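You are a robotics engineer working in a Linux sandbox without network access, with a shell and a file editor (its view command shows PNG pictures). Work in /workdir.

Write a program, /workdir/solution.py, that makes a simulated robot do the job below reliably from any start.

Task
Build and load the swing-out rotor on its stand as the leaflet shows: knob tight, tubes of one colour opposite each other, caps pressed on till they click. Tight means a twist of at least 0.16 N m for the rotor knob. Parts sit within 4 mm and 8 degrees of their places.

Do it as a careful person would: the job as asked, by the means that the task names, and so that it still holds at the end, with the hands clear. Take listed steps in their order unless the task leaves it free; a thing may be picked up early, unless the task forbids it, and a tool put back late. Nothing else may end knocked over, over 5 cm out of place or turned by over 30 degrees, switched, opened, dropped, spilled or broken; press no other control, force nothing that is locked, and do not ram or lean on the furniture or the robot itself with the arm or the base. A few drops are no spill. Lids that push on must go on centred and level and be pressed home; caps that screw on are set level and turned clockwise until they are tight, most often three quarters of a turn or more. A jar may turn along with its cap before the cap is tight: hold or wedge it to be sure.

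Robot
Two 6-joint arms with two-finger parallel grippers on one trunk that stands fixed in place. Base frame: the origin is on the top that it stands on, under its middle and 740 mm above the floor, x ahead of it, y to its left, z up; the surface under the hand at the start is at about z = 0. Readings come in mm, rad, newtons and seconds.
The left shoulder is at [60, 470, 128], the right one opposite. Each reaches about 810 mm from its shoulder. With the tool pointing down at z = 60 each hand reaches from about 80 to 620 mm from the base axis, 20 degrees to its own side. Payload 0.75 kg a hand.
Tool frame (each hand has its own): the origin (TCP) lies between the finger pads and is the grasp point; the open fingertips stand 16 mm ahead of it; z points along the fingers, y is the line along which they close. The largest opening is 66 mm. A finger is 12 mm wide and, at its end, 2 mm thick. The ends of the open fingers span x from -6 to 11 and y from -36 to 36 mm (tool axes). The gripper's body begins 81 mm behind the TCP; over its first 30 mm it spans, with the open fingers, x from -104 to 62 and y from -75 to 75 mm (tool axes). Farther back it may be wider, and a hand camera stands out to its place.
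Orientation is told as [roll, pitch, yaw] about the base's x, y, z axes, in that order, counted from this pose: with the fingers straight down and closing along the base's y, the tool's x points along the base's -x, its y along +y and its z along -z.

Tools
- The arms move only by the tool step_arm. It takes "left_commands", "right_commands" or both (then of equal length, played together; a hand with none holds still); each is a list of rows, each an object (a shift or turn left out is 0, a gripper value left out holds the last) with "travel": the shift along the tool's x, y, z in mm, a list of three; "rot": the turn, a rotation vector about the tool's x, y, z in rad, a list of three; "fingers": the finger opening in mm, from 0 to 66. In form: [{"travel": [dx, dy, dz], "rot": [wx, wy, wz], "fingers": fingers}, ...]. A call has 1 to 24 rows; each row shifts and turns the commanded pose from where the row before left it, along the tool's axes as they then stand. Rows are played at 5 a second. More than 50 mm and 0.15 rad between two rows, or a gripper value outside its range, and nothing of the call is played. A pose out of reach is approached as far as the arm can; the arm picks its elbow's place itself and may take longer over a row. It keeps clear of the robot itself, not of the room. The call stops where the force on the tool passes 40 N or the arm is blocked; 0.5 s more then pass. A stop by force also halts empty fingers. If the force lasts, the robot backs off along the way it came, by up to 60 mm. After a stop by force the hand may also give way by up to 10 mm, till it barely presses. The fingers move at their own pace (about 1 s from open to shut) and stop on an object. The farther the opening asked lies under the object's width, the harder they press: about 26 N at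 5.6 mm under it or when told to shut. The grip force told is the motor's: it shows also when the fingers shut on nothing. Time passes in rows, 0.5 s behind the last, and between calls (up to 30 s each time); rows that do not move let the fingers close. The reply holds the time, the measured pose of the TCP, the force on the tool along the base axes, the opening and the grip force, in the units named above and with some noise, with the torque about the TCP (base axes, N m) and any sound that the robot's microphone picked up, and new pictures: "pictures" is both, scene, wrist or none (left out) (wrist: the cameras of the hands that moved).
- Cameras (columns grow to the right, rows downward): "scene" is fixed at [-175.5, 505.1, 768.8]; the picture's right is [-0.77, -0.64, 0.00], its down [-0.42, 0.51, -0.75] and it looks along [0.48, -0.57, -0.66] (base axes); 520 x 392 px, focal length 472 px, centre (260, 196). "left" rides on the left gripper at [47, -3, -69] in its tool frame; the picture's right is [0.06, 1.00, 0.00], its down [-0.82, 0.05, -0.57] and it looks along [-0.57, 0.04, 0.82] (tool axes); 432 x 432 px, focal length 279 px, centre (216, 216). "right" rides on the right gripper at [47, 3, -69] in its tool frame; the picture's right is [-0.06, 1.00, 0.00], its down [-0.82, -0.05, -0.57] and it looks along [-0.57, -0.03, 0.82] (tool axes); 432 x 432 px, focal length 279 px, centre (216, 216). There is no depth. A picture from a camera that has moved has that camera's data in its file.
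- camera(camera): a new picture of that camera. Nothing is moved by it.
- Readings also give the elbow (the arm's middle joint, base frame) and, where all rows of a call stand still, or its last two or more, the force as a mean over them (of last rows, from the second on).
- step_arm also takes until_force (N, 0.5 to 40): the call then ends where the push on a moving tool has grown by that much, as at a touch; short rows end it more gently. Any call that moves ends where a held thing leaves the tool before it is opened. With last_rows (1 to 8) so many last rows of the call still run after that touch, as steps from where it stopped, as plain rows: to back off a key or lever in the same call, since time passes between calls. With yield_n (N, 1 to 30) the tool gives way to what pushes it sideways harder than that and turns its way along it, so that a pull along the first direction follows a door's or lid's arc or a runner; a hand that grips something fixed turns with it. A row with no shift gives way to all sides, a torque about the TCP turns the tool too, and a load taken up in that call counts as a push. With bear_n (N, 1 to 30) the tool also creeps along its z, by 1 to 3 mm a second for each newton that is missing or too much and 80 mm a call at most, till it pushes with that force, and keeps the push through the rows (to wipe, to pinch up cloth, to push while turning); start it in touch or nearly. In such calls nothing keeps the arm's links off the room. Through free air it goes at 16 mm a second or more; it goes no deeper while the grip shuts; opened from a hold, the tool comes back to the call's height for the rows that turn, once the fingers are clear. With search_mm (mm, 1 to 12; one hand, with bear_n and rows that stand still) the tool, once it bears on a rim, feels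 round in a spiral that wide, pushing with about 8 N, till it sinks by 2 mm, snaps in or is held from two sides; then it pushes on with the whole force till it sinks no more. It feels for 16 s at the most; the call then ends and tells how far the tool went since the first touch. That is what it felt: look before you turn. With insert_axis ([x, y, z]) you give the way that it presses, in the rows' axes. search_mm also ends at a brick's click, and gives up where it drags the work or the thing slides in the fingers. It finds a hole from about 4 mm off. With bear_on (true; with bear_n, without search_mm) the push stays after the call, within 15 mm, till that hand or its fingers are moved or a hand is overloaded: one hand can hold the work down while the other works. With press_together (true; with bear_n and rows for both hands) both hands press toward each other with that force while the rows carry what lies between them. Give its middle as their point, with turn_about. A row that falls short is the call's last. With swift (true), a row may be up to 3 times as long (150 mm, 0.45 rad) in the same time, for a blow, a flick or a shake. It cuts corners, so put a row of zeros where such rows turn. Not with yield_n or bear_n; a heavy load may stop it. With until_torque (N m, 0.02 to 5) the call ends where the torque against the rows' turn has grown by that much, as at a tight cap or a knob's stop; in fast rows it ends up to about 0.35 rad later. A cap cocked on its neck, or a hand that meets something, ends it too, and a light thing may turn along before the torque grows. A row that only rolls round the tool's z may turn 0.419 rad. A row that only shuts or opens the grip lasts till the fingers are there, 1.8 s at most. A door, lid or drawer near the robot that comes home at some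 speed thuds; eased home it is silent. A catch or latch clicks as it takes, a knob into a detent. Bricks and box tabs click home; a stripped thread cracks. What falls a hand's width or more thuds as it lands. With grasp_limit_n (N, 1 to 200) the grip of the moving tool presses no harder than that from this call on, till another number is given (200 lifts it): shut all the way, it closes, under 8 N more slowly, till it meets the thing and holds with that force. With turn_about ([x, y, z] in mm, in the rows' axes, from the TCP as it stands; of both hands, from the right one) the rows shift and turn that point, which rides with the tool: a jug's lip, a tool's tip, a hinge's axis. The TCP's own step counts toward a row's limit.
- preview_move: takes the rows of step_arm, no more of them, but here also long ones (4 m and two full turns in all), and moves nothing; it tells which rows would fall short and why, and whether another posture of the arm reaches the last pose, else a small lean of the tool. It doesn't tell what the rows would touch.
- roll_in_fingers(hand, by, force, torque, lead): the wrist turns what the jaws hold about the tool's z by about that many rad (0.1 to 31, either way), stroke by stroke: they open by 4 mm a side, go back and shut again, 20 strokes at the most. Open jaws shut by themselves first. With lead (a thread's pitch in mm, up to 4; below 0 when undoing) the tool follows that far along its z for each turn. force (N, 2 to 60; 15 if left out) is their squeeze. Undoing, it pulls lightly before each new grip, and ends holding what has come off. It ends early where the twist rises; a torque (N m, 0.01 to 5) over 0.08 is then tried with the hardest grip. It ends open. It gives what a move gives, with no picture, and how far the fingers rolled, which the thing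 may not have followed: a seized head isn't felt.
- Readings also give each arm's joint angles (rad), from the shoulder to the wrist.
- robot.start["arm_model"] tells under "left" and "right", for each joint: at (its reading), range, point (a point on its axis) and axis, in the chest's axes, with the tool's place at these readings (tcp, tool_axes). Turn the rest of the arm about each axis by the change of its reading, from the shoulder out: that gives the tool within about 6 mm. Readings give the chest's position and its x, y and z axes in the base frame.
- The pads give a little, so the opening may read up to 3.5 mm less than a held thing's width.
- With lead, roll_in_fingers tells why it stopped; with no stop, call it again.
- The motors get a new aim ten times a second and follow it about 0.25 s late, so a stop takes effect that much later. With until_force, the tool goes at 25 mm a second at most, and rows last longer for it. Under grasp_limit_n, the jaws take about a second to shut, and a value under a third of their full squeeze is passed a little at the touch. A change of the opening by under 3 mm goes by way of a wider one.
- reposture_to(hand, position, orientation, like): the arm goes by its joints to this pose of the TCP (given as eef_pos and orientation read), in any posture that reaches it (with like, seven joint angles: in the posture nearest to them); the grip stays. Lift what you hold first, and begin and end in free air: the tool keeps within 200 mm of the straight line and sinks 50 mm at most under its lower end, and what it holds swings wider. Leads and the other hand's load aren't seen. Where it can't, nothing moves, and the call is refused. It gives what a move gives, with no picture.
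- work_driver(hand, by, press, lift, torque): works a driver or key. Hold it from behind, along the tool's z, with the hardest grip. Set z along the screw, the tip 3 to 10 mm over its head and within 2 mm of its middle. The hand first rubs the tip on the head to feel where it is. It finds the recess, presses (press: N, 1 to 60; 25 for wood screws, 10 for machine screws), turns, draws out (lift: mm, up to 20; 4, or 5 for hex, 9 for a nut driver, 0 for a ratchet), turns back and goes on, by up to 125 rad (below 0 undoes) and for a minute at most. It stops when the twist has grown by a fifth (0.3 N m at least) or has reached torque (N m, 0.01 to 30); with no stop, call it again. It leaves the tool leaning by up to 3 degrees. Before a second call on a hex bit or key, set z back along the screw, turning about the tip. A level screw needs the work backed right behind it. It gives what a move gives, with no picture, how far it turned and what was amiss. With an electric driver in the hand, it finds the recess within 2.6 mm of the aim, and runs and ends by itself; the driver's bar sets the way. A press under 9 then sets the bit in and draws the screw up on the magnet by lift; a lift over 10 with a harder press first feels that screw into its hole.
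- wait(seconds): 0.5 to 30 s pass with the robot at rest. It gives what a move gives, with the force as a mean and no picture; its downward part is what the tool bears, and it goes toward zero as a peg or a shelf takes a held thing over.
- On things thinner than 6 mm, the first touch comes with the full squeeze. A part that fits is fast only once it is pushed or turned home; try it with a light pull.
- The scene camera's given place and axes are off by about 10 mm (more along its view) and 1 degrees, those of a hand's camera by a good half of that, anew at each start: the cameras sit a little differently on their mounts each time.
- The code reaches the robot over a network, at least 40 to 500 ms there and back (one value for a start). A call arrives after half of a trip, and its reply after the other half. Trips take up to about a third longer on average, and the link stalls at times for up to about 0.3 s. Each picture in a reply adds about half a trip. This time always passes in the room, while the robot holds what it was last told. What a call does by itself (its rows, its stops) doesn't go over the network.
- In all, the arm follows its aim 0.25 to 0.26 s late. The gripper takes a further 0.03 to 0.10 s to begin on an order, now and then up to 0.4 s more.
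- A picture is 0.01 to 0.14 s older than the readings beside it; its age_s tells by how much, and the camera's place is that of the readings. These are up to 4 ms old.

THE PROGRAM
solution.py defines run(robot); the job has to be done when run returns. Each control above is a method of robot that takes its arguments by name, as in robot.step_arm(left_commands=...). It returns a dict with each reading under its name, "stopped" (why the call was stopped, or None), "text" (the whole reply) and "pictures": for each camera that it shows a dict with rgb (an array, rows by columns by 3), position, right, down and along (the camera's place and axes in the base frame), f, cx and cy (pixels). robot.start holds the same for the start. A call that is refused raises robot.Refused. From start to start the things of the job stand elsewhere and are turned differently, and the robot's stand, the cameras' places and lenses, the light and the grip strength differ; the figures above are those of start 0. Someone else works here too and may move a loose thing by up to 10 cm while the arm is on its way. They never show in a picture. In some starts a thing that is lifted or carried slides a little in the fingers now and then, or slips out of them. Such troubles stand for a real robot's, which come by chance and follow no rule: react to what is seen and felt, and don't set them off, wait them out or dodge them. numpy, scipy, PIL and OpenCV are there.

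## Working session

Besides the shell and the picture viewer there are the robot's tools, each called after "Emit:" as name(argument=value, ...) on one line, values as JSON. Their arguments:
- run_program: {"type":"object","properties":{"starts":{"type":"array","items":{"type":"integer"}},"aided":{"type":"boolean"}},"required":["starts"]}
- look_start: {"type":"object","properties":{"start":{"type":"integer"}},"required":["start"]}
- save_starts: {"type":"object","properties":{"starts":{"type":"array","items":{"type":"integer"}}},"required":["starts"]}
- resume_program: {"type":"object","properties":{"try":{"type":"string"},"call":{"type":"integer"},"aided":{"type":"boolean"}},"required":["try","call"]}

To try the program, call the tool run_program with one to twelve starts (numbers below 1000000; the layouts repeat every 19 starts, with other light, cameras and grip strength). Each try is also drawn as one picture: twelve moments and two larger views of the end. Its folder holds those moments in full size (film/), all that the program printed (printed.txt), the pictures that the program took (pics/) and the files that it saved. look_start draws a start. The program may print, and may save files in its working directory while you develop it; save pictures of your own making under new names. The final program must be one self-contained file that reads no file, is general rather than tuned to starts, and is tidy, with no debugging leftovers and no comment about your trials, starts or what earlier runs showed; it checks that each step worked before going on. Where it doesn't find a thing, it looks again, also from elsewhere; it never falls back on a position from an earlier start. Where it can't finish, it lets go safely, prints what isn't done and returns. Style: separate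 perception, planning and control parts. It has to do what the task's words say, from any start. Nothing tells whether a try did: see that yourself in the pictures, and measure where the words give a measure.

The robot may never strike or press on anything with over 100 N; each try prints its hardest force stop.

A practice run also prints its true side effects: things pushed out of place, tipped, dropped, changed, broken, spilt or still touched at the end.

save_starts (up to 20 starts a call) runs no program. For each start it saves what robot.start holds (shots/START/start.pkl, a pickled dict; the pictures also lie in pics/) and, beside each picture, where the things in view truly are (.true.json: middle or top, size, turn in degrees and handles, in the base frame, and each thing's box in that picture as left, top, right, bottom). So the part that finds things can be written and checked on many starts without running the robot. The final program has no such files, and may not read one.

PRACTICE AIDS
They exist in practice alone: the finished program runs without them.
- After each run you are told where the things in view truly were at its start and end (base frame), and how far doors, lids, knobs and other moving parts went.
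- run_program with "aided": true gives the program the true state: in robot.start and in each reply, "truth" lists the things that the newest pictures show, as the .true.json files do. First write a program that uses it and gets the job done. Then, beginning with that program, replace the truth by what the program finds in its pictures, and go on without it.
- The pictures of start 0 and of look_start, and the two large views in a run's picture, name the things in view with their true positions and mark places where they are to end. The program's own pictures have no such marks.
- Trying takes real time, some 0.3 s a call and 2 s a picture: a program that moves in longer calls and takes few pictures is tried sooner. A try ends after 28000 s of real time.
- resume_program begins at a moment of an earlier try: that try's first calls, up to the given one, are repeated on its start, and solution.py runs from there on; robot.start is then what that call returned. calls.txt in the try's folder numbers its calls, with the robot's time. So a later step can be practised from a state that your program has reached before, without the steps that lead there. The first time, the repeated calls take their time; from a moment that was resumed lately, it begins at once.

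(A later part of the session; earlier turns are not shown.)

```bash
cd /workdir && cat src/70_job.py
```

```text
# ======================================================================================
# The job
# ======================================================================================

class Job:
    """Works through the leaflet, one part at a time, and looks again whenever a step goes wrong."""

    MOST_STEPS = 70
    MOST_TROUBLES = 16
    MOST_SKEW = 1.1 * DEG

    def __init__(self, robot):
        self.robot = robot
        self.arms = [Arm(robot, side) for side in SIDES]
        self.scene = Scene([arm.model for arm in self.arms])
        self.planner = Planner(self.scene, self.arms)
        self.hands = Hands(self.scene, self.planner)
        self.regripped = []  # mounted parts that were gripped again, once for each time
        self.askew = []  # mounted parts that the last inspection showed out of place
        self.stock_known = False
        self.troubles = 0

    def take_stock(self):
        """Finds all parts, if need be by looking into the corners that the survey leaves out."""
        scene = self.scene
        views = self.hands.survey()
        if scene.stand is None:
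            scene.learn(views)
        else:
            scene.update(views)
        if scene.missing() and scene.mounted(ROTOR):
            views += self.hands.look_at_assembly()
            scene.update(views)
        examined, corners = [], []
        while scene.missing() and len(corners) < 6:
            hints = [hint.part for hint in scene.hints
                     if scene.could_be(hint.part) and all(norm(point - hint.part.middle) > 35 for point in examined)]
            note('missing', [s.name for s in scene.missing()], [(h.part.shape.name, *h.part.middle.round().astype(int).tolist(), round(lean(h.part.pose) / DEG), round(h.support, 2), round(h.merit, 2)) for h in scene.hints[:3]])  #dbg
            if hints and len(examined) < 2 + len(corners):
                examined.append(hints[0].middle)
                views += self.hands.look_at(apply(hints[0].pose, hints[0].shape.colour_points), 3, 190, 55 * DEG)
            else:
                corners.append(self.planner.blind_spot(scene.unseen_floor(views), corners))
                views += self.hands.look_at(corners[-1][None], 3, 290, 60 * DEG)
            scene.update(views, examined)
        self.stock_known = True
        note('STOCK', [(p.shape.name, *p.middle.round().astype(int).tolist(), round(lean(p.pose) / DEG)) for p in scene.loose()])  #dbg

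    def next_transfer(self):
        """What to do next, or None when nothing is left."""
        scene = self.scene
        way = first_of(map(self.second_grip, scene.unfastened()))
        if way:
            return way
        if scene.open_places():
            return self.planner.next_transfer(scene.open_places())
        self.askew = scene.askew(self.hands.look_at_assembly())
        note('SKEW', scene.rotor_skew() / DEG)  #dbg
        if abs(scene.rotor_skew()) > self.MOST_SKEW:
            return cheapest(map(self.second_grip, scene.mounted(CAP)[:2]))
        return None

    def second_grip(self, part):
        """A way to grip a mounted part again, or None if that has been tried enough."""
        return self.planner.transfer(part, self.scene.place_of(part)) if self.regripped.count(part) < 3 else None

    def perform(self, way):
        if isinstance(way, Tug):
            self.hands.tug(way)
            self.stock_known = False
        else:
            if way.part.seat:
                self.regripped.append(way.part)
            self.hands.carry_out(way)

    def learn_from(self, trouble, way):
        """Drops what a trouble has put in doubt, and makes the next attempt a different one."""
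        print("Trouble:", trouble)
        self.troubles += 1
        self.stock_known = isinstance(trouble, Outdated)
        if way and not way.part.fastened and (isinstance(trouble, Slip) or way.part.seat):
            self.scene.things.remove(way.part)
        if way and not isinstance(trouble, (Slip, Outdated)):
            self.planner.mishaps[way.arm] += way.tools

    def work(self):
        """Goes on until nothing is left to do, or too much has gone wrong."""
        for _ in range(self.MOST_STEPS):
            way = None
            try:
                if not self.stock_known:
                    self.hands.stand_clear()
                    self.take_stock()
                way = self.next_transfer()
                if way is None:
                    return
                self.perform(way)
            except (Trouble, self.robot.Refused) as trouble:
                self.learn_from(trouble, way)
                if self.troubles > self.MOST_TROUBLES:
                    return

    def undone(self):
        """What is left to do, in words."""
        lacking = {shape: shape.number - len(self.scene.mounted(shape)) for step in LEAFLET_STEPS for shape in step[0]}
        return ([f"{count} x {shape.name} not in place" for shape, count in lacking.items() if count]
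                + [f"{part.shape.name} not fastened" for part in self.scene.unfastened()]
                + [f"{part.shape.name} does not sit right" for part in self.askew])


def run(robot):
    job = Job(robot)
    try:
        job.work()
    except Exception as error:  # whatever it is, the hands must still let go and stand clear
        print("Stopped by an error:", repr(error))
        print('CRASH',' < '.join(f'{f.name}:{f.lineno}' for f in __import__('traceback').extract_tb(error.__traceback__)[::-1]))  #dbg
    with suppress(Trouble, robot.Refused):
        job.hands.stand_clear()
    undone = job.undone()
    print("Not done: " + "; ".join(undone) if undone else "The rotor is built and loaded.")
```

```bash
cd /workdir && cat src/00_head.py src/20_shapes.py
```

```text
"""Builds and loads a swing-out centrifuge rotor with two arms.

The hand cameras survey the table, which calibrates the arms and finds the parts. Each part is
then measured again just before it is gripped, once more in the fingers, and after it is let go.
Whenever a step goes wrong, the table is surveyed anew and the work goes on from what is seen.

The file has five parts: geometry, perception, planning, control and the job itself.
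Lengths are in mm, angles in rad, and poses are 4 x 4 matrices in the base frame.
"""
import itertools
import math
from contextlib import suppress
from dataclasses import dataclass, replace
from functools import cached_property

import cv2
import numpy as np
from scipy import sparse
from scipy.sparse.csgraph import connected_components, dijkstra
from scipy.spatial.distance import cdist
from scipy.spatial.transform import Rotation

# ======================================================================================
# Geometry: the parts
# ======================================================================================

def ring(radius, height, count=28):
    """Points and tangents of a level circle, as rows of six numbers."""
    angle = (np.arange(count) + 0.5) * 2 * math.pi / count
    cosine, sine = np.cos(angle), np.sin(angle)
    return np.column_stack([radius * cosine, radius * sine, np.full(count, height), -sine, cosine, np.zeros(count)])


def line(start, end, spacing=7.0):
    """Points and tangents of a straight edge."""
    along = np.subtract(end, start)
    count = max(round(norm(along) / spacing), 1)
    return np.hstack([start + (np.arange(count)[:, None] + 0.5) / count * along, np.tile(unit(along), (count, 1))])


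def loop(*corners):
    """Points and tangents of a closed polygon."""
    return np.vstack([line(a, b) for a, b in zip(corners, corners[1:] + corners[:1])])


def carry_edges(pose, edges):
    return np.hstack([apply(pose, edges[:, :3]), edges[:, 3:] @ pose[:3, :3].T])


def crossing(start, along, low, high):
    """Where rays enter and leave a slab, as shares of their length."""
    along = np.where(np.abs(along) < 1e-9, 1e-9, along)
    first, second = (low - start) / along, (high - start) / along
    return np.minimum(first, second), np.maximum(first, second)


class Drum:
    """A solid cylinder about the z axis of its pose."""

    TAPER = 1.0  # the share of the radius that is left at the low end

    def __init__(self, radius, low, high, pose=np.eye(4)):
        self.radius, self.low, self.high = radius, low, high
        self.pose, self.inward = pose, inverse(pose)
        self.corners = apply(pose, np.vstack([ring(radius, low, 12), ring(radius, high, 12)])[:, :3])

    def flanks(self, eye):
        """The two straight edges of the silhouette."""
        eye = apply(self.inward, eye)
        half = math.acos(self.radius / max(norm(eye[:2]), self.radius))
        edge = line((self.radius * self.TAPER, 0, self.low), (self.radius, 0, self.high), min(0.7 * self.radius, 6.0))
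        return np.vstack([carry_edges(self.pose @ turn("z", bearing(eye) + side), edge) for side in (-half, half)])

    def hides(self, points, eye, growth):
        start = apply(self.inward, points)
        along = apply(self.inward, eye) - start
        enter, leave = crossing(start[:, 2], along[:, 2], self.low - growth, self.high + growth)
        squared = np.sum(along[:, :2] ** 2, axis=1) + 1e-9
        nearest = -np.sum(start[:, :2] * along[:, :2], axis=1) / squared
        spread = nearest**2 - (np.sum(start[:, :2] ** 2, axis=1) - (self.radius + growth) ** 2) / squared
        half = np.sqrt(np.maximum(spread, 0))
        return np.maximum(np.maximum(enter, nearest - half), 0) < np.minimum(np.minimum(leave, nearest + half), 1)

    def distance(self, points):
        local = apply(self.inward, points)
        sideways = norm(local[..., :2]) - self.radius
        lengthways = np.maximum(self.low - local[..., 2], local[..., 2] - self.high)
        return np.hypot(np.maximum(sideways, 0), np.maximum(lengthways, 0))


class Cone(Drum):
    """A drum whose outline runs to a point at its low end."""

    TAPER = 0.1

    def hides(self, points, eye, growth):
        return np.zeros(len(points), bool)


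class ClearDrum(Cone):
    """A drum that takes up room but does not show."""

    def flanks(self, eye):
        return np.zeros((0, 6))


class Block:
    """A solid box along the axes of its pose."""

    def __init__(self, corner, opposite, pose=np.eye(4)):
        self.low, self.high = np.minimum(corner, opposite), np.maximum(corner, opposite)
        self.inward = inverse(pose)
        self.corners = apply(pose, list(itertools.product(*zip(corner, opposite))))

    def flanks(self, eye):
        return np.zeros((0, 6))

    def hides(self, points, eye, growth):
        start = apply(self.inward, points)
        enter, leave = crossing(start, apply(self.inward, eye) - start, self.low - growth, self.high + growth)
        return np.maximum(enter.max(axis=1), 0) < np.minimum(leave.min(axis=1), 1)

    def distance(self, points):
        local = apply(self.inward, points)
        return norm(local - np.clip(local, self.low, self.high))


@dataclass(eq=False)
class Shape:
    """A kind of part. Its origin is the middle of its foot, and z is its axis."""

    name: str
    number: int  # how many of them there are
    radius: float
    height: float
    solids: list
    edges: list
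    colour: str
    colour_points: list
    period: float = 0.0  # the turn after which it looks the same; 0 if it is round
    opaque: bool = True
    slopes: tuple = (0.0,)  # how steeply its axis may rise when it lies on its side
    waist: float = 0.5  # the share of its height about which it looks most alike when turned end for end

    @cached_property
    def end_for_end(self):
        return shift(z=2 * self.waist * self.height) @ turn("y", math.pi)

    @cached_property
    def lying_poses(self):
        """How it can lie on its side with its middle over the origin."""
        poses = turn("y", math.pi / 2 - np.array(self.slopes)) @ shift(z=-self.height / 2)
        return shift(z=-apply(poses, np.vstack(self.edges)[:, :3])[..., 2].min(axis=1)) @ poses

    @cached_property
    def skin(self):
        """Points all over its outside."""
        eyes = np.array([(400, 0, -200), (-200, 350, 200), (-200, -350, 0)])
        return np.vstack([self.outline(eye)[::5, :3] for eye in eyes])

    def hides(self, points, eye, growth):
        return np.any([solid.hides(points, eye, growth) for solid in self.solids], axis=0)

    def outline(self, eye):
        """The edges that an eye sees, all in the part's own axes."""
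        edges = np.vstack(self.edges + [solid.flanks(eye) for solid in self.solids])
        return edges[~self.hides(edges[:, :3], eye, -0.3)]


QUARTERS = turn("z", np.arange(4) * math.pi / 2)
PIN_HEIGHT = 68.5
PIN_AXES = shift(z=PIN_HEIGHT) @ turn("x", np.array([-0.5, 0.5]) * math.pi)


def rotor_shape():
    """A hub on a plate with four forks, whose notches take the buckets' pins."""
    solids, edges = [Drum(19, 12, 38)], [ring(19, 38)]
    for quarter in QUARTERS:
        solids.append(Block((0, -30, 0), (42, 30, 12), quarter))
        own = [line((42, -20, 12), (42, 20, 12)), line((8.4, -8.4, 38), (8.4, 8.4, 38), 5),
               carry_edges(shift(30, 30), ring(12, 12, 12)[:3])]
        for inner, outer in ((20.3, 28.8), (-20.3, -28.8)):
            solids += [Block((40, inner, 0), (83.5, outer, 10), quarter),
                       Block((40, inner, 10), (65, outer, 20), quarter),
                       Block((78.5, inner, 10), (83.5, outer, 20), quarter)]
            own += [loop((near, inner, 20), (far, inner, 20), (far, outer, 20), (near, outer, 20))
                    for near, far in ((40, 64.5), (79, 83.5))]
            own += [line((42, y, 0), (83.5, y, 0)) for y in (inner, outer)]
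            own += [line((83.5, y, 0), (83.5, y, 20)) for y in (inner, outer)]
            own.append(line((83.5, inner, 0), (83.5, outer, 0)))
        edges.append(carry_edges(quarter, np.vstack(own)))
    marks = apply(QUARTERS, [(28, 0, 12), (55, 24.5, 15), (55, -24.5, 15)]).reshape(-1, 3)
    return Shape("rotor", 1, 88, 38, solids, edges, "grey", marks, math.pi / 2)


def tube_shape(colour, filled_to):
    """A clear tube, of which only the coloured lid and the filling show."""
    solids = [Drum(10.6, 109.6, 120), ClearDrum(7.8, 20, 110), Drum(7, 22.7, filled_to), Cone(7, 1.5, 22.7)]
    edges = [ring(10.6, 120, 20), ring(10.6, 109.6, 20), ring(7, filled_to, 8)]
    return Shape(colour + " tube", 2, 10.5, 120, solids, edges, colour, ring(4, 115, 4)[:, :3], slopes=(1.8 * DEG,))


STAND = Shape("stand", 1, 57.5, 134,
              [Drum(57.5, 0, 8), Drum(20, 8, 76.3), Block((-8, -8, 76), (8, 8, 112)), Drum(4.9, 114, 133)],
              [ring(57.5, 8, 48), ring(57.5, 0, 48), ring(20, 76.3), ring(4, 134, 10)]
              + [carry_edges(quarter, line((8, 8, 77), (8, 8, 111), 4)) for quarter in QUARTERS],
              "black", ring(42, 8, 12)[:, :3], math.pi / 2)
ROTOR = rotor_shape()
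COLLAR = Shape("collar", 1, 16, 12, [Drum(15.9, 0, 12)], [ring(15.9, 12), ring(15.9, 0), ring(6.1, 12, 14)],
               "yellow", ring(11, 8, 6)[:, :3])
KNOB = Shape("knob", 1, 19, 28, [Drum(18.7, 12.5, 27.5), Drum(13, 0, 12.5)], [ring(18.6, 27.5), ring(18.7, 12.5)],
             "black", ring(11, 20, 6)[:, :3], slopes=(0, 24.5 * DEG), waist=0.71)
BUCKET = Shape("bucket", 4, 19, 90, [Drum(18.85, 0.3, 89.6)] + [Drum(3.4, 19, 28, axis) for axis in PIN_AXES],
               [ring(18.85, 89.6), ring(18.85, 0.3), ring(16.4, 89.5, 16)]
               + [carry_edges(axis, ring(3.4, 28, 6)) for axis in PIN_AXES],
               "dark", line((0, 0, 0), (0, 0, 90), 15)[:, :3], math.pi)
ADAPTER = Shape("adapter", 4, 14.8, 99, [Drum(14.7, 0.3, 98.8)], [ring(14.7, 98.8), ring(14.7, 0.3), ring(9, 98.6, 14)],
                "yellow", line((0, 0, 0), (0, 0, 99), 16)[:, :3])
TUBES = (tube_shape("blue", 60.5), tube_shape("red", 90.5))
CAP = Shape("cap", 4, 22, 55, [Drum(21.3, 6.5, 54), Drum(22.3, 0, 6.5)],
            [ring(20.6, 54.4), ring(21.6, 6.6), ring(22.3, 0)],
            "milky", np.vstack([ring(10, height, 3) for height in (15, 30, 45)])[:, :3], opaque=False)
RACK = Shape("rack", 1, 90, 50, [Block((-84, -20, 0), (84, 20, 50))],
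             [loop((-84, -20, 50), (84, -20, 50), (84, 20, 50), (-84, 20, 50))],
             "grey", line((-84, 14, 50), (84, 14, 50), 28)[:, :3], math.pi)
LEAFLET_SLANT = turn("y", 30 * DEG)
LEAFLET = Shape("leaflet", 1, 470, 266, [Block((0, -210, 0), (300, 210, 307), LEAFLET_SLANT)],
                [carry_edges(LEAFLET_SLANT, loop((0, -210, 7), (0, 210, 7), (0, 210, 307), (0, -210, 307)))],
                "grey", apply(LEAFLET_SLANT, line((0, -240, 100), (0, 240, 100), 80)[:, :3]), 2 * math.pi)
WALL = Shape("wall", 2, 3000, 1500, [Block((0, -2000, 0), (1000, 2000, 1500))], [], "grey", [], opaque=False)
# The small parts and the leaflet of another job, to the left of this one.
NEXT_WORKPLACE = Shape("next workplace", 1, 3000, 280,
                       [Block((-1000, 440, 0), (1000, 1200, 80)),
                        Block((-20, 520, 0), (300, 1200, 320), LEAFLET_SLANT)],
                       [], "grey", [], opaque=False)


@dataclass(eq=False)
class Part:
    """One thing in the room."""

    shape: Shape
    pose: np.ndarray
    seat: object = None  # what it has been mounted on
    fastened: bool = False  # screwed tight or clicked home

    @property
    def foot(self):
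        return self.pose[:3, 3]

    @property
    def middle(self):
        return self.foot + self.pose[:3, 2] * self.shape.height / 2

    @property
    def top(self):
        return self.foot + self.pose[:3, 2] * self.shape.height

    @property
    def posture(self):
        return "lying" if abs(self.pose[2, 2]) < 0.7 else "upright" if self.pose[2, 2] > 0 else "inverted"

    @property
    def perched(self):
        """Whether it rests on something else than the table or the rack's floor."""
        if self.posture == "lying":
            rests = [Part(self.shape, pose) for pose in self.shape.lying_poses]
            return all(abs(self.pose[2, 2] - rest.pose[2, 2]) > 0.07 or self.middle[2] > rest.middle[2] + 3
                       for rest in rests)
        return abs(self.pose[2, 2]) < 0.99 or self.middle[2] > self.shape.height / 2 + 8

    @property
    def size(self):
        """The radius of a ball about the middle that holds the part."""
        return math.hypot(self.shape.radius, self.shape.height / 2)

    def hides(self, points, eye):
        inward = inverse(self.pose)
        return self.shape.hides(apply(inward, points), apply(inward, eye), 0.7)

    def distance(self, points):
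        local = apply(inverse(self.pose), points)
        return np.min([solid.distance(local) for solid in self.shape.solids], axis=0)


# The leaflet's steps in order: the parts, what carries them, and where they belong in its axes.
# Where a step has two kinds of parts, they take turns round the stand.
LEAFLET_STEPS = [
    ((ROTOR,), STAND, [shift(z=76.3)]),
    ((COLLAR,), ROTOR, [shift(z=38)]),
    ((KNOB,), COLLAR, [shift(z=12)]),
    ((BUCKET,), ROTOR, QUARTERS @ shift(71.7, 0, 12.9 - PIN_HEIGHT)),
    ((ADAPTER,), BUCKET, [shift(z=3.5)]),
    (TUBES, ADAPTER, [shift(z=5.5)]),
    ((CAP,), BUCKET, [shift(z=81)]),
]


@dataclass(eq=False)
class Place:
    """Where a part belongs on its seat or, without a seat, where it is put on the table."""

    shape: Shape
    seat: Part
    offset: np.ndarray
    stopover: bool = False  # the part only waits here to be taken on

    @property
    def pose(self):
        return self.seat.pose @ self.offset if self.seat else self.offset

    def lent_to(self, shape):
        """This place as a stopover for a tube of either colour, or None."""
        return replace(self, shape=shape, stopover=True) if shape in TUBES and self.shape in TUBES else None

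    def turned(self, angle):
        return replace(self, offset=self.offset @ turn("z", angle))


class Trouble(Exception):
    """A step did not work out."""


class NoWay(Trouble):
    """A move was not begun, because it cannot be made."""


class Slip(Trouble):
    """The held part has left the fingers."""


class Outdated(Trouble):
    """A part was found to rest otherwise than planned for; nothing else has changed."""
```

```bash
cd /workdir && cat src/65_skills.py
```

```text
# ======================================================================================
# Control: looking around and handling parts
# ======================================================================================

# Stations high above the table, as x, y, z and the hand's heading, tilt and roll in degrees.
SURVEY = {
    "left": [(330, 260, 270, 0, 0, -30), (370, 200, 240, 0, 0, -90), (330, 190, 270, -45, 5, -110),
             (380, 130, 260, 0, 0, -175), (270, 310, 280, 0, 0, -120), (200, 220, 270, 0, 0, -175),
             (220, 190, 280, 0, 0, -50), (200, 90, 270, 0, 0, 10), (330, 70, 250, 0, 0, 50),
             (350, 60, 230, -55, 25, 50), (310, 80, 260, 0, -10, -20), (330, 60, 230, -70, 25, 0),
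             (240, 30, 270, -70, 5, -40), (280, -60, 240, -65, 30, 100), (260, 100, 220, 0, 25, -30)],
    "right": [(370, -420, 270, 0, 0, 0), (380, -390, 240, 0, 0, -55), (350, -370, 270, 0, -14, -115),
              (470, -450, 260, 0, 0, -150), (390, -410, 230, 10, 15, 10), (380, -300, 280, 0, -3, 75),
              (380, -240, 270, 30, 8, 120), (300, -220, 280, 45, -8, 135), (200, -170, 270, 0, 0, 200),
              (360, -170, 240, 0, 0, 90), (330, -190, 270, 45, -12, 0), (350, -170, 220, 90, 22, -80),
              (330, -160, 270, 0, 0, -40), (280, -110, 270, 60, 0, -160), (190, -130, 280, 70, -8, -165),
              (90, -150, 270, 0, 0, -80), (220, -150, 270, 0, 0, 20), (260, -30, 230, 60, 25, -75),
              (280, -20, 260, 65, 15, 50), (340, -40, 230, 50, 20, -110)],
}
PARKING = {"left": (330, 330, 300, 0, 0, -25), "right": (370, -410, 300, 0, 0, 10)}


def station_pose(x, y, z, *angles):
    return shift(x, y, z) @ hand_attitude(*np.multiply(angles, DEG))


class Hands:
    """What the two arms can do together."""

    # Shifts (mm) and turns (degrees) that are tried in turn when a part does not slide in.
    FUMBLES = [(0, 0, 0), (0, 0, 0), (1.2, 0, 1), (-1.2, 0, -1), (0, 1.2, -1), (0, -1.2, 1),
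               (0, 0, 4), (0, 0, -4), (1.7, 1.7, 0), (-1.7, -1.7, 0), (1.7, -1.7, 0), (-1.7, 1.7, 0)]
    # Twists in N m beyond the wrist's friction: well over what the knob needs, and the end of its thread.
    TIGHT, DEAD_STOP = 0.25, 0.4

    def __init__(self, scene, planner):
        self.scene, self.planner, self.arms = scene, planner, planner.arms

    @property
    def heard_click(self):
        """Whether a click was heard since the last grasp."""
        return any(arm.heard_click for arm in self.arms)

    # ---- moving and looking

    def travel(self, arm, joints, insist=True):
        """Takes an arm to a posture along a clear path; if need be, the other arm makes way."""
        if Chain.slack(joints) < -0.02:
            raise NoWay(f"a pose is out of the {arm.side} arm's reach")
        arm.take_hold_of_command()
        try:
            path = self.planner.path(arm, joints)
        except NoWay:
            if not insist:
                raise
            note('no way; parking the other arm')  #dbg
            self.park(self.planner.partner(arm), insist=False)
            path = self.planner.path(arm, joints)
        arm.follow(path, HANDLING[arm.load.shape].pace if arm.load else 45)
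        if not arm.command_known:
            arm.take_hold_of_command()
            arm.follow([joints])

    def travel_to(self, arm, tool, insist=True):
        self.travel(arm, arm.model.chain.solve(tool), insist)

    def park(self, arm, insist=True):
        self.travel_to(arm, station_pose(*PARKING[arm.side]), insist)

    def stand_by(self, way):
        """Takes the other arm out of the way of a transfer, if possible to where it can watch."""
        partner, lookout = self.planner.partner(way.arm), self.planner.lookout(way)
        if lookout is None:
            self.park(partner)
        else:
            self.travel(partner, lookout)

    def look(self, arm):
        view = arm.look()
        view.screens = [self.planner.partner(arm).balls]
        return view

    def look_with_both(self):
        return [self.look(arm) for arm in self.arms]

    def survey(self):
        """Pictures of the whole table."""
        for arm in self.arms:
            self.park(arm)
        views = []
        for arm in self.arms:
            for station in SURVEY[arm.side]:
                with suppress(NoWay):
                    self.travel_to(arm, station_pose(*station))
                    views.append(self.look(arm))
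            self.park(arm)
        return views

    def look_at(self, points, count, distance, elevation, ignore=()):
        """Pictures of some points from several sides."""
        views = []
        for _ in range(count):
            choices, earlier = [], [view.eye for view in views]
            for arm in self.arms:
                busy = [self.planner.partner(arm).balls]
                best = self.planner.viewpoints(arm, points, distance, elevation, busy, ignore, earlier)[:1]
                choices += [(cost, arm, joints) for cost, joints in best]
            if choices:
                _, arm, joints = min(choices, key=lambda choice: choice[0])
                with suppress(NoWay):
                    self.travel(arm, joints)
                    views.append(self.look(arm))
        return views

    def look_at_assembly(self):
        points = apply(self.scene.stand.pose, ring(70, 110, 8)[:, :3])
        return self.look_at(points, 4, 270, 40 * DEG, self.scene.mounted(STAND, *self.scene.KINDS))

    # ---- gripping and letting go

    def close_in(self, arm, tool):
        """Brings the open fingers round a part, once they are well lined up before it."""
        for _ in range(3):
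            arm.glide(tool @ shift(z=-22))
            if norm((inverse(tool) @ arm.tool)[:2, 3]) < 4:
                break
            note('NB lined up badly', (inverse(tool) @ arm.tool)[:3, 3])  #dbg
            arm.glide(tool @ shift(z=-STANDOFF))
            arm.take_hold_of_command()
        arm.glide(tool, 10)

    def check_before_touching(self, arm, part):
        """Measures a part from close by, and makes sure that nothing has been moved."""
        views = self.look_with_both()
        fit = self.scene.fit_loose(part, [views[self.arms.index(arm)]])
        note(' refit', difference(fit.pose, part.pose) * U6, fit.support, fit.evidence); snap('take', views, part.shape, fit.pose, self.scene.things)  #dbg
        note(' others', [(p.shape.name, round(f.support, 2), f.evidence) for p in self.scene.loose() for f in [self.scene.fit_loose(p, views)] if f.support < .5 and f.evidence > 15])  #dbg
        expected, part.pose = Part(part.shape, part.pose), fit.pose
        if fit.support < 0.45 or norm(part.middle - expected.middle) > 10:
            raise Trouble(f"the {part.shape.name} is not where it was")
        vanished = self.scene.vanished(views)
        if vanished:
            raise Trouble(f"a {vanished[0].shape.name} has been moved")
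        if norm(part.top - expected.top) > 14:
            raise Outdated(f"the {part.shape.name} points another way")

    def tug(self, way):
        """Drags a part along the table and leaves it there."""
        arm, part, expected = way.arm, way.part, way.part.middle
        note('NB TUG', part.shape.name, part.middle, arm.side, (way.tools[1] - way.tools[0])[:3, 3], way.cost)  #dbg
        self.park(self.planner.partner(arm))
        self.travel_to(arm, way.tools[0] @ shift(z=-STANDOFF))
        self.check_before_touching(arm, part)
        start, end = shift(*part.middle - expected) @ way.tools
        arm.grip(HANDLING[part.shape].width + SPREAD_TO_TAKE)
        self.close_in(arm, start)
        arm.grip(0)
        arm.glide(end, 8, free=False)
        self.let_go(arm)

    def grasp(self, way):
        """Grips the part of a transfer, and checks that it is between the fingers."""
        arm, part = way.arm, way.part
        note('TAKE', part.shape.name, part.middle, 'lean', round(lean(part.pose) / DEG), arm.side, 'tilt', round(math.acos(-way.grasp[2, 2]) / DEG), 'cost', way.cost, 'to', way.goal[:3, 3])  #dbg
        self.stand_by(way)
        self.travel_to(arm, way.drag @ part.pose @ way.grasp @ shift(z=-STANDOFF))
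        self.check_before_touching(arm, part)
        for listener in self.arms:
            listener.heard_click = False
        part.pose = way.drag @ part.pose
        tool = part.pose @ way.grasp
        arm.grip(HANDLING[part.shape].width + SPREAD_TO_TAKE)
        self.close_in(arm, tool)
        note(' at grasp', difference(arm.tool, tool) * U6)  #dbg
        if norm(difference(arm.tool, tool)[:3]) > 7:
            raise Trouble(f"the fingers did not get round the {part.shape.name}")
        arm.grip(0)
        note(' closed', arm.opening, arm.reply[arm.side + '_finger_force'], difference(arm.tool, tool) * U6)  #dbg
        if not arm.grips(part.shape):
            raise Trouble(f"the fingers missed the {part.shape.name}")
        arm.load, arm.hold = part, inverse(arm.tool) @ part.pose
        arm.lags.load_changed()

    def lift(self, arm):
        part = arm.load
        along = part.pose[:3, 2] if lean(part.pose) < 0.2 else UP
        arm.glide(shift(*lift_for(part) * along) @ arm.tool, 12)

    def let_go(self, arm):
        """Opens the fingers and draws them back."""
        arm.load = None
        arm.lags.load_changed()
        arm.grip(max(arm.opening, 20) + 1 + SPREAD_TO_LEAVE)
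        for retreat in (arm.tool @ shift(z=-STANDOFF), shift(z=STANDOFF) @ arm.tool):
            with suppress(NoWay):
                arm.glide(retreat)
                break
        arm.grip(WIDE_OPEN)

    def observe_load(self, arm):
        """Measures how the part sits in the fingers."""
        part, views = arm.load, self.look_with_both()
        fit = self.scene.fit_held(part, arm.tool, views)
        note('  held', difference(inverse(arm.tool) @ fit.pose, arm.hold) * U6, round(fit.support, 2), fit.evidence, arm.opening); snap('held', views, part.shape, fit.pose, self.scene.things)  #dbg
        if fit.support > 0.35:
            part.pose, arm.hold = fit.pose, inverse(arm.tool) @ fit.pose
        return views

    # ---- putting parts in their places

    def carry_to(self, arm, pose, pace=10.0, free=True):
        """Moves the held part straight to a pose; returns how far off it ends."""
        arm.glide(pose @ inverse(arm.hold), pace, free)
        note('  moved', round(pose[2, 3], 1), difference(arm.load.pose, pose) * U6, 'F', arm.reply[arm.side + '_force'])  #dbg
        return arm.load.foot - pose[:3, 3]

    def bring_over(self, way):
        """Carries the part over its place and measures both; returns the transfer as it must go on."""
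        arm, seat = way.arm, way.place.seat
        if seat and way.part.shape is KNOB:
            wrist = arm.model.chain.solve(way.goal @ inverse(arm.hold))[5]
            way = replace(way, place=way.place.turned(wrist + WRIST_STROKE))
        self.travel_to(arm, shift(z=way.hover) @ way.goal @ inverse(arm.hold))
        views = self.observe_load(arm)
        if seat:
            self.scene.refit_mounted(seat, views)
        if norm(difference(inverse(arm.hold), way.grasp)[3:]) > 7 * DEG:
            name, way = way.part.shape.name, None if way.part.shape is KNOB and seat else self.planner.adapted(way)
            if way is None:
                raise NoWay(f"the {name} has turned too far in the fingers")
            self.stand_by(way)
            self.travel_to(arm, shift(z=way.hover) @ way.goal @ inverse(arm.hold))
            self.observe_load(arm)
        return way

    def put_down(self, way):
        """Sets the held part on the table, and checks that it stays there."""
        way = self.bring_over(way)
        self.carry_to(way.arm, shift(z=way.hover - 14) @ way.goal)
        self.lower(way.arm, way.goal, [*np.arange(way.hover - 32, 8, -20), -1.5])
        if way.part.foot[2] > way.goal[2, 3] + 14:
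            self.carry_to(way.arm, shift(z=way.hover) @ way.goal, free=False)
            raise NoWay(f"the {way.part.shape.name} cannot be set down there")
        self.let_go(way.arm)
        way.part.pose = way.goal
        fit = self.scene.fit_loose(way.part, self.look_with_both())
        note(' PUT', difference(fit.pose, way.goal) * U6, fit.support)  #dbg
        if fit.support < 0.45:
            raise Trouble(f"the {way.part.shape.name} did not stay where it was put")
        way.part.pose = fit.pose

    def lower(self, arm, goal, heights):
        """Lowers the held part to these heights over a goal; tells whether nothing stopped it."""
        return all(self.carry_to(arm, shift(z=height) @ goal, 8, free=False)[2] < 6.5 for height in heights)

    def slide_in(self, arm, goal):
        """Lowers the held part into its place; tells whether it went all the way."""
        handling = HANDLING[arm.load.shape]
        for _ in range(3):
            self.carry_to(arm, shift(z=handling.hover - 8) @ goal)
            miss = self.carry_to(arm, shift(z=handling.entry + 4) @ goal, 8)
            if miss[2] > 14:
                return False
            if norm(miss[:2]) < 1.3:
                break
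            self.carry_to(arm, shift(z=handling.hover) @ goal)
        stages = {max(handling.entry - 11, handling.release), min(handling.entry, 16), handling.release}
        home = goal[2, 3] + handling.release
        if not self.lower(arm, goal, sorted(stages, reverse=True)):
            return arm.load.foot[2] < home + handling.shortfall
        self.observe_load(arm)
        if arm.load.foot[2] > home + 3.5:
            self.carry_to(arm, shift(z=handling.release - 3) @ goal, 8, free=False)
        return arm.load.foot[2] < home + handling.shortfall

    def insert(self, way):
        """Brings the held part into its place; returns the transfer as it was carried out."""
        way = self.bring_over(way)
        for x, y, spin in self.FUMBLES:
            if self.slide_in(way.arm, shift(x, y) @ way.goal @ turn("z", spin * DEG)) or self.heard_click:
                return way
            note(' BLOCKED')  #dbg
            self.carry_to(way.arm, shift(z=way.hover) @ way.goal, free=False)
            way = self.bring_over(way)
        raise Trouble(f"the {way.part.shape.name} does not go into its place")

    def tighten(self, arm, friction):
        """Turns the seated knob on in small steps until it stops; tells whether it took enough twist."""
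        twists = [0.0]
        while len(twists) < 20 and twists[-1] < self.DEAD_STOP:
            arm.roll(0.025)
            twists.append(arm.twist - friction)
            note(' step', arm.twist, friction)  #dbg
        return max(twists) > self.TIGHT

    def screw_down(self, arm):
        """Turns the gripped knob clockwise, stroke by stroke; tells whether it became tight."""
        friction = 0.12
        for _ in range(10):
            if arm.roll(WRIST_STROKE - arm.joints[5], 0.15, until_torque=0.2):
                friction = np.clip(arm.twist, 0.08, friction + 0.04)
                note('stroke', arm.twist, arm.load.foot - self.scene.stand.foot)  #dbg
            elif self.tighten(arm, friction):
                return True
            knob, arm.load = arm.load, None
            arm.grip(52)
            arm.roll(-WRIST_STROKE - arm.joints[5])
            arm.load, arm.hold = knob, inverse(arm.tool) @ knob.pose
            arm.grip(0)
        return False

    def press_home(self, arm):
        """Presses the gripped cap harder and harder; tells whether it clicked."""
        for force in (12, 17, 22):
            if not self.heard_click:
                arm.bear_down(force)
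                note(' press', force, arm.load.foot - arm.load.seat.foot, arm.reply[arm.side + '_force'])  #dbg
        arm.bear_down(0)
        return self.heard_click

    def centre_rotor(self, arm):
        """Eases the rotor, by the gripped cap, into the middle of its play."""
        stand, skew = self.scene.stand.pose, self.scene.rotor_skew()
        note(' skew', skew / DEG)  #dbg
        if abs(skew) > 0.7 * DEG:
            self.carry_to(arm, stand @ turn("z", -skew) @ inverse(stand) @ arm.load.pose, 2, free=False)

    def finish_mounting(self, way):
        """Fastens the gripped part if it needs that, lets go, and sees whether it sits right."""
        arm, part = way.arm, way.part
        part.seat = way.place.seat
        try:
            if part.shape is KNOB:
                part.fastened = self.screw_down(arm)
            if part.shape is CAP and (part.fastened or self.press_home(arm)):
                self.centre_rotor(arm)
        finally:
            self.let_go(arm)
            part.pose = way.goal
            part.fastened |= part.shape is CAP and self.heard_click

        def seen_in_place(views):
            return self.scene.settle_on(part, way.place, views, 0.45) and sits_right(part.pose, way.place)

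        top = apply(way.goal, [[0, 0, part.shape.height]])
        seen = seen_in_place(self.look_with_both()) or seen_in_place(self.look_at(top, 3, 200, 45 * DEG, [part]))
        part.fastened &= part.seat is not None and part.foot[2] - way.goal[2, 3] < 2.5
        if not (seen or part.fastened):
            part.seat = None
            raise Trouble(f"the {part.shape.name} does not sit right")

    def carry_out(self, way):
        """Takes a part to its place; if that fails with the part in hand, puts it back."""
        arm, origin = way.arm, Place(way.part.shape, None, way.part.pose)
        self.grasp(way)
        if way.part.seat is None:
            try:
                self.lift(arm)
                if way.place.seat is None:
                    self.put_down(way)
                    return
                way = self.insert(way)
            except Trouble as trouble:  #dbg
                note('TROUBLE in hand' if arm.load else 'TROUBLE', trouble)  #dbg
                if not self.heard_click: arm.load and self.put_away(replace(way, place=origin)); raise  #dbg
            except Trouble:
                if not self.heard_click:
                    if arm.load:
                        self.put_away(replace(way, place=origin))
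                    raise
        self.finish_mounting(way)

    def put_away(self, way):
        """Leaves the held part at the place of this transfer, or else anywhere on the table."""
        with suppress(NoWay):
            way.arm.glide(shift(z=20) @ way.arm.tool)
        for place in [way.place] + self.planner.resting_places(way.part):
            choice = self.planner.adapted(replace(way, place=place))
            with suppress(NoWay):
                if choice:
                    self.put_down(choice)
                    return
        self.lower(way.arm, way.part.pose, np.arange(-10, -way.part.middle[2] - 20, -10))

    def stand_clear(self):
        """Frees both hands and parks them."""
        for arm in self.arms:
            if arm.opening < WIDE_OPEN - 3:
                self.let_go(arm)
        for arm in self.arms:
            self.park(arm)
```

```bash
cd /workdir && cat src/35_fitting.py src/48_scene.py
```

```text
# ======================================================================================
# Perception: fitting a part's outline to the edges in pictures
# ======================================================================================

@dataclass
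class Match:
    """A part's outline paired with the edges of one picture."""

    points: np.ndarray
    slopes: np.ndarray  # how each weighted offset changes as its point moves
    offsets: np.ndarray
    hits: float


@dataclass
class Fit:
    """A part's pose, and how well the pictures bear it out."""

    pose: np.ndarray
    support: float  # the share of the outline in view that lies on edges
    evidence: int  # how many outline points were in view


def in_the_way(part, others, view):
    """The things that may stand between a camera and a part."""
    eye, along = view.eye, part.middle - view.eye
    found = list(view.screens)
    for other in others:
        share = np.clip((other.middle - eye) @ along / (along @ along), 0, 1)
        near = norm(eye + share * along - other.middle) < other.size + part.size * share
        if near and other is not part and other.shape.opaque:
            found.append(other)
    return found


def visible_outline(shape, pose, view, screens):
    """A part's edge points that a view shows, with their pixels and normals."""
    edges = carry_edges(pose, shape.outline(apply(inverse(pose), view.eye)))
    points = edges[:, :3]
    pixels, depth = view.project(points)
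    along = view.project(points + edges[:, 3:])[0] - pixels
    seen = view.shows(pixels) & (depth > 20) & (norm(along) * depth > 0.2 * view.focal)
    for screen in screens:
        seen &= ~screen.hides(points, view.eye)
    return points[seen], pixels[seen], unit(along[seen, ::-1] * [1, -1])


def edge_offsets(view, pixels, normals, reach, boldness=0.0):
    """How far along each normal the likeliest edge lies, and how clear it is (0 to 1)."""
    steps = np.arange(-math.ceil(reach) - 1.5, math.ceil(reach) + 1.6, 0.5)
    across = pixels[:, None] + steps[:, None] * normals[:, None]
    profile = sum(cv2.remap(view.smooth, np.float32(across + aside * normals[:, None, ::-1] * [1, -1]), None,
                            cv2.INTER_CUBIC, borderMode=cv2.BORDER_REPLICATE) for aside in (-1.5, 0, 1.5)) / 3
    slope = norm(profile[:, 2:] - profile[:, :-2])
    before, here, after = slope[:, :-2], slope[:, 1:-1], slope[:, 2:]
    offsets = steps[2:-2] + 0.25 * (after - before) / np.maximum(2 * here - before - after, 1e-6)
    noise = view.grain * (1 + 3 * boldness)
    clarity = np.where((here > before) & (here >= after), 1 / (1 + (noise / (here + 1e-6)) ** 2), 0)
    best = np.argmax(clarity * here ** (0.25 + 0.35 * boldness) * np.exp(-(steps[2:-2] / reach) ** 2), axis=1)
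    rows = np.arange(len(pixels))
    return np.clip(offsets[rows, best], -reach, reach), clarity[rows, best]


def match_outline(shape, pose, view, screens, slack):
    """Pairs the outline of a part, which may be off by slack mm, with the edges in one view."""
    points, pixels, normals = visible_outline(shape, pose, view, screens)
    if len(points) == 0:
        return Match(points, points, np.zeros(0), 0.0)
    scale = view.focal / np.median(norm(points - view.eye))
    reach = max(slack * scale, 1.5 + 0.5 * scale)
    boldness = np.clip((slack - 4) / 2, 0, 1)  # a rough guess goes by the strong edges rather than the near ones
    offsets, clarity = edge_offsets(view, pixels, normals, reach, boldness)
    weight = np.sqrt(clarity) / (1 + (offsets / ((0.35 + 0.55 * boldness) * reach)) ** 2) / (0.8 + 0.4 * scale)
    slopes = np.einsum("ni,nij->nj", normals * weight[:, None], view.pixel_slopes(points))
    return Match(points, slopes, offsets * weight, clarity @ np.exp(-(offsets / (0.9 + 0.3 * scale)) ** 2))


def fit_part(part, views, others, spread, pivot=None, slack=4.0):
    """Refines a part's pose. It may shift and turn by about spread, in the axes of the pivot."""
    pivot = part.pose if pivot is None else pivot
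    carried = inverse(pivot) @ part.pose
    screens = [in_the_way(part, others, view) for view in views]
    firmness = np.diag(1 / np.maximum(spread, 1e-5) ** 2)
    motion, pose = np.zeros(6), part.pose
    for share, repeats in ((1, 8 if slack > 5.5 else 2), (0.7, 1), (0.5, 1), (0.3, 1), (0.15, 1), (0, 2)):
        for _ in range(repeats):
            matrix, gradient = firmness.copy(), -firmness @ motion
            matches = [match_outline(part.shape, pose, view, own, share * slack) for view, own in zip(views, screens)]
            for match in matches:
                slopes = nudge_slopes(match.slopes @ pivot[:3, :3], apply(inverse(pivot), match.points) - motion[:3])
                matrix += slopes.T @ slopes
                gradient += slopes.T @ match.offsets
            step = np.linalg.solve(matrix, gradient)
            motion += step
            pose = pivot @ nudge(np.eye(4), motion) @ carried
            if norm(step[:3]) + part.size * norm(step[3:]) < 0.3:
                break
    evidence = sum(len(match.points) for match in matches)
    return Fit(pose, sum(match.hits for match in matches) / max(evidence, 1), evidence)


def colour_votes(part, marks, colour, views, others):
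    """For each sighting of each mark on a part, whether it has the colour."""
    marks, votes = apply(part.pose, marks), []
    for view in views:
        pixels, depth = view.project(marks)
        seen = view.shows(pixels) & (depth > 20)
        for screen in in_the_way(part, others, view):
            seen &= ~screen.hides(marks, view.eye)
        votes += list(view.has_colour(pixels[seen], colour))
    return votes


def colour_agreement(part, views, others):
    """The share of a part's visible marks that have its colour."""
    return np.mean(colour_votes(part, part.shape.colour_points, part.shape.colour, views, others) or 0.5)


def views_of(part, views, most=8):
    """The views that show a part best."""
    showing = []
    for view in views:
        pixels, depth = view.project(apply(part.pose, part.shape.skin))
        share = np.mean(view.shows(pixels) & (depth > 20))
        if share > 0.3:
            showing.append((norm(part.middle - view.eye) / share**1.5, view))
    return [view for _, view in sorted(showing, key=lambda entry: entry[0])[:most]]


# ======================================================================================
# Perception: keeping track of the table
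# ======================================================================================

# The postures in which each kind of part is looked for.
POSTURES = {"upright": (ADAPTER, BUCKET, ROTOR, *TUBES, COLLAR, KNOB, CAP),
            "lying": (ADAPTER, BUCKET, *TUBES, COLLAR, KNOB, CAP),
            "inverted": (KNOB, CAP),
            "tumbled": (ADAPTER, BUCKET, ROTOR, *TUBES, COLLAR, KNOB, CAP)}
# How mounted parts can move on their seats.
PLAY = {ROTOR: turn("z", np.arange(-8, 9) * DEG),
        BUCKET: shift(*np.meshgrid([0, -2, 2, -4, 4, -6, 6], [0, -1.7, 1.7])).reshape(-1, 4, 4)}


def sits_right(pose, place):
    """Whether a part in this pose is in its place, or rests there waiting to be fastened."""
    offset = Part(place.shape, pose).top - Part(place.shape, place.pose).top
    unfastened_rise = {KNOB: 6, CAP: 2}.get(place.shape, 0)
    return norm(offset[:2]) < 5.5 and -3.5 < offset[2] < 3.5 + unfastened_rise and lean(pose) < 6 * DEG


class Scene:
    """What is known of the table."""

    KINDS = POSTURES["upright"]

    def __init__(self, models):
        self.models = models
        self.things = [Part(TRUNK, np.eye(4))]
        self.stand = None
        self.spots = table_grid((-70, 720), (-760, 420)).reshape(-1, 3)  # where parts are looked for
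        self.floor = self.spots  # where parts may be put down
        self.hints = []  # sightings of missing parts that need a closer look, the best first

    def all_of(self, *shapes):
        return [thing for thing in self.things if thing.shape in shapes]

    def loose(self, *shapes):
        return [part for part in self.all_of(*shapes or self.KINDS) if part.seat is None]

    def mounted(self, *shapes):
        return [part for part in self.all_of(*shapes) if part.seat or part is self.stand]

    def missing(self):
        return [shape for shape in self.KINDS if len(self.all_of(shape)) < shape.number]

    def unfastened(self):
        return [part for part in self.mounted(KNOB, CAP) if not part.fastened]

    def rotor_skew(self):
        """How far the rotor stands turned from the middle of its play on the stand."""
        return wrap(bearing(self.mounted(ROTOR)[0].pose[:, 0]) - bearing(self.stand.pose[:, 0]), STAND.period)

    def places(self, step):
        """All places that a step of the leaflet has so far."""
        shapes, carrier, offsets = step
        places = []
        for seat in self.mounted(carrier):
            front = wrap(bearing(self.stand.pose[:, 0]), STAND.period)
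            quarter = round((bearing(seat.foot - self.stand.foot) - front) / STAND.period)
            places += [Place(shapes[quarter % len(shapes)], seat, offset) for offset in offsets]
        return places

    def open_places(self):
        """The empty places of the first step of the leaflet that has any."""
        for step in LEAFLET_STEPS:
            places = [place for place in self.places(step)
                      if all(norm(part.foot - place.pose[:3, 3]) > 30 for part in self.mounted(place.shape))]
            if places:
                return places
        return []

    def place_of(self, part):
        places = [place for step in LEAFLET_STEPS for place in self.places(step) if place.shape is part.shape]
        return min(places, key=lambda place: norm(place.pose[:3, 3] - part.foot))

    def riders(self, part):
        return [thing for thing in self.things if thing.seat is part]

    def move(self, part, pose):
        """Gives a part a new pose and takes along what is mounted on it."""
        for rider in self.riders(part):
            self.move(rider, pose @ inverse(part.pose) @ rider.pose)
        part.pose = pose

    def learn(self, views):
        """Calibrates the arms and finds the room and the parts in a first round of pictures."""
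        landmarks = Landmarks(views)
        calibrate(self.models, views, [landmarks], (20, 10, 5, 3, 2, 1, 1, 0.7, 0.5, 0.5))
        for model in self.models:
            learn_table_colour(model, views)
        stands = search(STAND, "upright", self.spots, views, self.things, 3, level=5)
        if not stands or stands[0].support < CONVINCING:
            raise Trouble("the stand was not found")
        self.stand = stands[0].part
        leaflet = find_leaflet(self.stand, landmarks.sure_points(), views)
        walls = find_walls(leaflet, views)
        self.things += [self.stand, leaflet, *walls, Part(NEXT_WORKPLACE, shift(leaflet.foot[0], self.stand.foot[1]))]
        for shapes, level in ((self.KINDS[:3], 5), (self.KINDS, 0.5)):
            self.find(shapes, views, ["upright"], level)
            standing = self.all_of(STAND, ROTOR, BUCKET, ADAPTER, COLLAR, KNOB)
            calibrate(self.models, views, [landmarks, Outlines(views, standing, self.things)], (3, 2, 1, 0.5, 0.5))
        leaflet.pose = find_leaflet(self.stand, landmarks.sure_points(), views).pose
        for wall, refound in zip(walls, find_walls(leaflet, views)):
            wall.pose = refound.pose
        self.update(views)
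        spots, sights = self.spots[self.spots[:, 0] > 60][::3], [Sight(view, [leaflet]) for view in views]
        self.floor = spots[colour_share(spots[:, None] + ring(25, 0, 6)[:, :3], "table", sights) > 0.45]

    def update(self, views, examined=()):
        """Forgets the loose parts that are not clearly seen in their places, and looks for all that are missing."""
        doubted = []
        for part in self.loose():
            fit = self.fit_loose(part, views_of(part, views))
            if fit.evidence > 25:
                part.pose = fit.pose
                if fit.support < CERTAIN:
                    note('gone', part.shape.name, part.middle, fit.support, fit.evidence)  #dbg
                    self.things.remove(part)
                    if fit.support > CONVINCING - 0.05:
                        doubted.append(part)
        for rotor in self.mounted(ROTOR):
            self.refit_mounted(rotor, views_of(rotor, views))
        self.find_in_places(views)
        self.find(self.KINDS, views)
        self.admit(doubted)
        self.admit(hint.part for hint in self.hints
                   if hint.support > CONVINCING and any(norm(point - hint.part.middle) < 40 for point in examined))
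        self.follow_rack(views)

    def find_in_places(self, views):
        """Adds the missing parts that have fallen into open places of the assembly."""
        for shape in self.KINDS:
            for place in self.open_places():
                part, place = Part(shape, place.pose), place if place.shape is shape else place.lent_to(shape)
                if place and shape in self.missing() and self.settle_on(part, place, views_of(part, views), CONVINCING):
                    self.things.append(part)

    def find(self, shapes, views, postures=POSTURES, level=0.5):
        """Adds the missing parts that the views show for certain, and keeps all sightings as hints."""
        self.hints = []
        for posture, shape in itertools.product(postures, shapes):
            wanted = shape.number - len(self.all_of(shape))
            if wanted and shape in POSTURES[posture]:
                sightings = search(shape, posture, self.spots, views, self.things, wanted + 2, level)
                unrivalled = CERTAIN + 0.1 * (shape is KNOB)  # the knob looks much alike in all postures
                self.admit(sighting.part for sighting in sightings if sighting.support > unrivalled)
                self.hints += sightings
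        self.hints.sort(key=lambda hint: -hint.support)
        self.admit(hint.part for hint in self.hints if hint.support > CERTAIN)
        self.hints.sort(key=lambda hint: -hint.merit)

    def admit(self, parts):
        for part in filter(self.could_be, parts):
            self.things.append(part)

    def could_be(self, part):
        """Whether such a part is missing and the known things leave room for it."""
        return part.shape in self.missing() and unoccupied(part.shape, part.middle, self.things)

    def follow_rack(self, views):
        """Finds the rack anew while it is full, or when a standing tube shows that it has been moved."""
        racked = [tube for tube in self.loose(*TUBES) if tube.posture == "upright" and not tube.perched]
        strays = [tube for tube in racked if all(rack.distance(tube.foot) > 0 for rack in self.all_of(RACK))]
        if strays or len(racked) == len(RACK_HOLES):
            self.things[:] = [thing for thing in self.things if thing.shape is not RACK] + [find_rack(racked, views)]

    def unseen_floor(self, views):
        """The free spots of the table that too few of the views show."""
        spots = self.spots[::23] + [0, 0, 20]
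        spots = spots[np.min([thing.distance(spots) for thing in self.things], axis=0) > 12]
        sightings = np.zeros(len(spots))
        for view in views:
            sight = Sight(view, self.things)
            rows = sight.rows(spots)
            sightings[rows] += sight.shows(*view.project(spots[rows]))
        return spots[sightings < 3]

    def others(self, part):
        return [thing for thing in self.things if thing is not part]

    def fit_loose(self, part, views):
        return fit_either_way(part, views, self.others(part))

    def vanished(self, views):
        """The loose parts whose places these views show empty."""
        fits = [(part, fit_resting(part, views, self.things)) for part in self.loose()]
        return [part for part, fit in fits if fit.evidence > 40 and fit.support < 0.22]

    def fit_held(self, part, tool, views):
        """Fits a part in the fingers, where it may have slid down, spun, canted, or swung about the pinch."""
        pinch = tool @ shift(*PINCH_POINT)
        others = self.others(part)

        def fit_from(guess, slack=4.0):
            return fit_part(Part(part.shape, guess), views, others, [2, 0.7, 2, 0.02, 0.1, 0.03], pinch, slack)

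        def merit(fit):
            return fit.support + 0.25 * part.shape.opaque * colour_agreement(Part(part.shape, fit.pose), views, others)

        def best_slip(pose):
            slips = [shift(z=-slide) @ swung(pose, pinch[:3, 3], swing * DEG * pinch[:3, 1])
                     for slide in (-6, -3, 0, 3, 6, 9, 12, 16)
                     for swing in (0, -3, 3, -6, 6, -10, 10, -15, 15, -21, 21, -28, 28)]
            return max(map(fit_from, ranked_variants(part, slips, views, others)[:4]), key=merit)

        def clearly_better(rival, fit):
            return rival if merit(rival) > merit(fit) + 0.06 and rival.support > fit.support else fit

        fit = clearly_better(best_slip(part.pose), fit_from(part.pose))
        if part.shape in TUBES and fit.support < CERTAIN and fit.evidence > 60:
            cants = np.outer([-9, -5, 5, 9], DEG * unit(np.cross(pinch[:3, 1], part.pose[:3, 2])))
            canted = [best_slip(swung(part.pose, pinch[:3, 3], cant)) for cant in cants]
            fit = clearly_better(fit_from(max(canted, key=merit).pose), fit)
        if part.shape.period:
            fit = fit_from(best_variant(part, fit.pose @ turn("z", np.arange(-24, 25, 2) * DEG), views, others), 1.0)
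        return fit

    def refit_mounted(self, part, views):
        """Follows a mounted part, and the parts that carry it, within their play."""
        if part.seat not in (None, self.stand):
            self.refit_mounted(part.seat, views)
        others = self.others(part)
        guess = Part(part.shape, best_variant(part, part.pose @ PLAY.get(part.shape, np.eye(4)[None]), views, others))
        spread = [1, 1, 0.3, 0, 0, 0.02 * (part.shape.period > 0)]
        fit = fit_part(guess, views, others, spread, shift(*guess.top), 3.0)
        note('  seat', part.shape.name, difference(fit.pose, part.pose) * U6, fit.support, fit.evidence)  #dbg
        if fit.support > CONVINCING and fit.evidence > 25:
            self.move(part, fit.pose)

    def sighting_at(self, place, views, others):
        """The best fit of a part in a place, or perched above it."""
        part = Part(place.shape, place.pose)
        raised = best_variant(part, shift(z=np.arange(0, 42, 3)) @ part.pose, views, others)
        spread = [2, 2, 4, 0.03, 0.03, 0.05]
        home, perched = (fit_part(Part(part.shape, guess), views, others, spread, shift(*part.top), 5)
                         for guess in (part.pose, raised))
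        fit = perched if perched.support > home.support + 0.1 else home
        note(' SETTLE', part.shape.name, Part(part.shape, fit.pose).top - part.top, lean(fit.pose) / DEG, fit.support, fit.evidence); snap('done', views[:2], part.shape, fit.pose, others)  #dbg
        return fit

    def settle_on(self, part, place, views, least_support):
        """Looks for a part at a place. If it is seen, it gets its pose and, if it sits right, its seat."""
        self.refit_mounted(place.seat, views)
        others = self.others(part)
        fit = self.sighting_at(place, views, others)
        if fit.support < least_support or fit.evidence < 15:
            return False
        if part.shape in TUBES and colour_agreement(Part(part.shape, fit.pose), views, others) < 0.4:
            return False
        if part.shape is ADAPTER and bore_evidence(Part(ADAPTER, fit.pose), views, others) < -3:
            fit.pose = fit.pose @ ADAPTER.end_for_end
        part.seat = place.seat if sits_right(fit.pose, place) and not place.stopover else None
        part.pose = levelled(fit.pose, part.shape.height) if sits_right(fit.pose, place) else fit.pose
        return True

    def askew(self, views):
        """The mounted parts that these views show out of their places."""
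        parts = []
        for part in self.mounted(ROTOR, KNOB, BUCKET, CAP):
            self.refit_mounted(part.seat, views)
            fit = self.sighting_at(self.place_of(part), views, self.others(part))
            if fit.support < 0.35 or not sits_right(fit.pose, self.place_of(part)):
                parts.append(part)
        return parts
```

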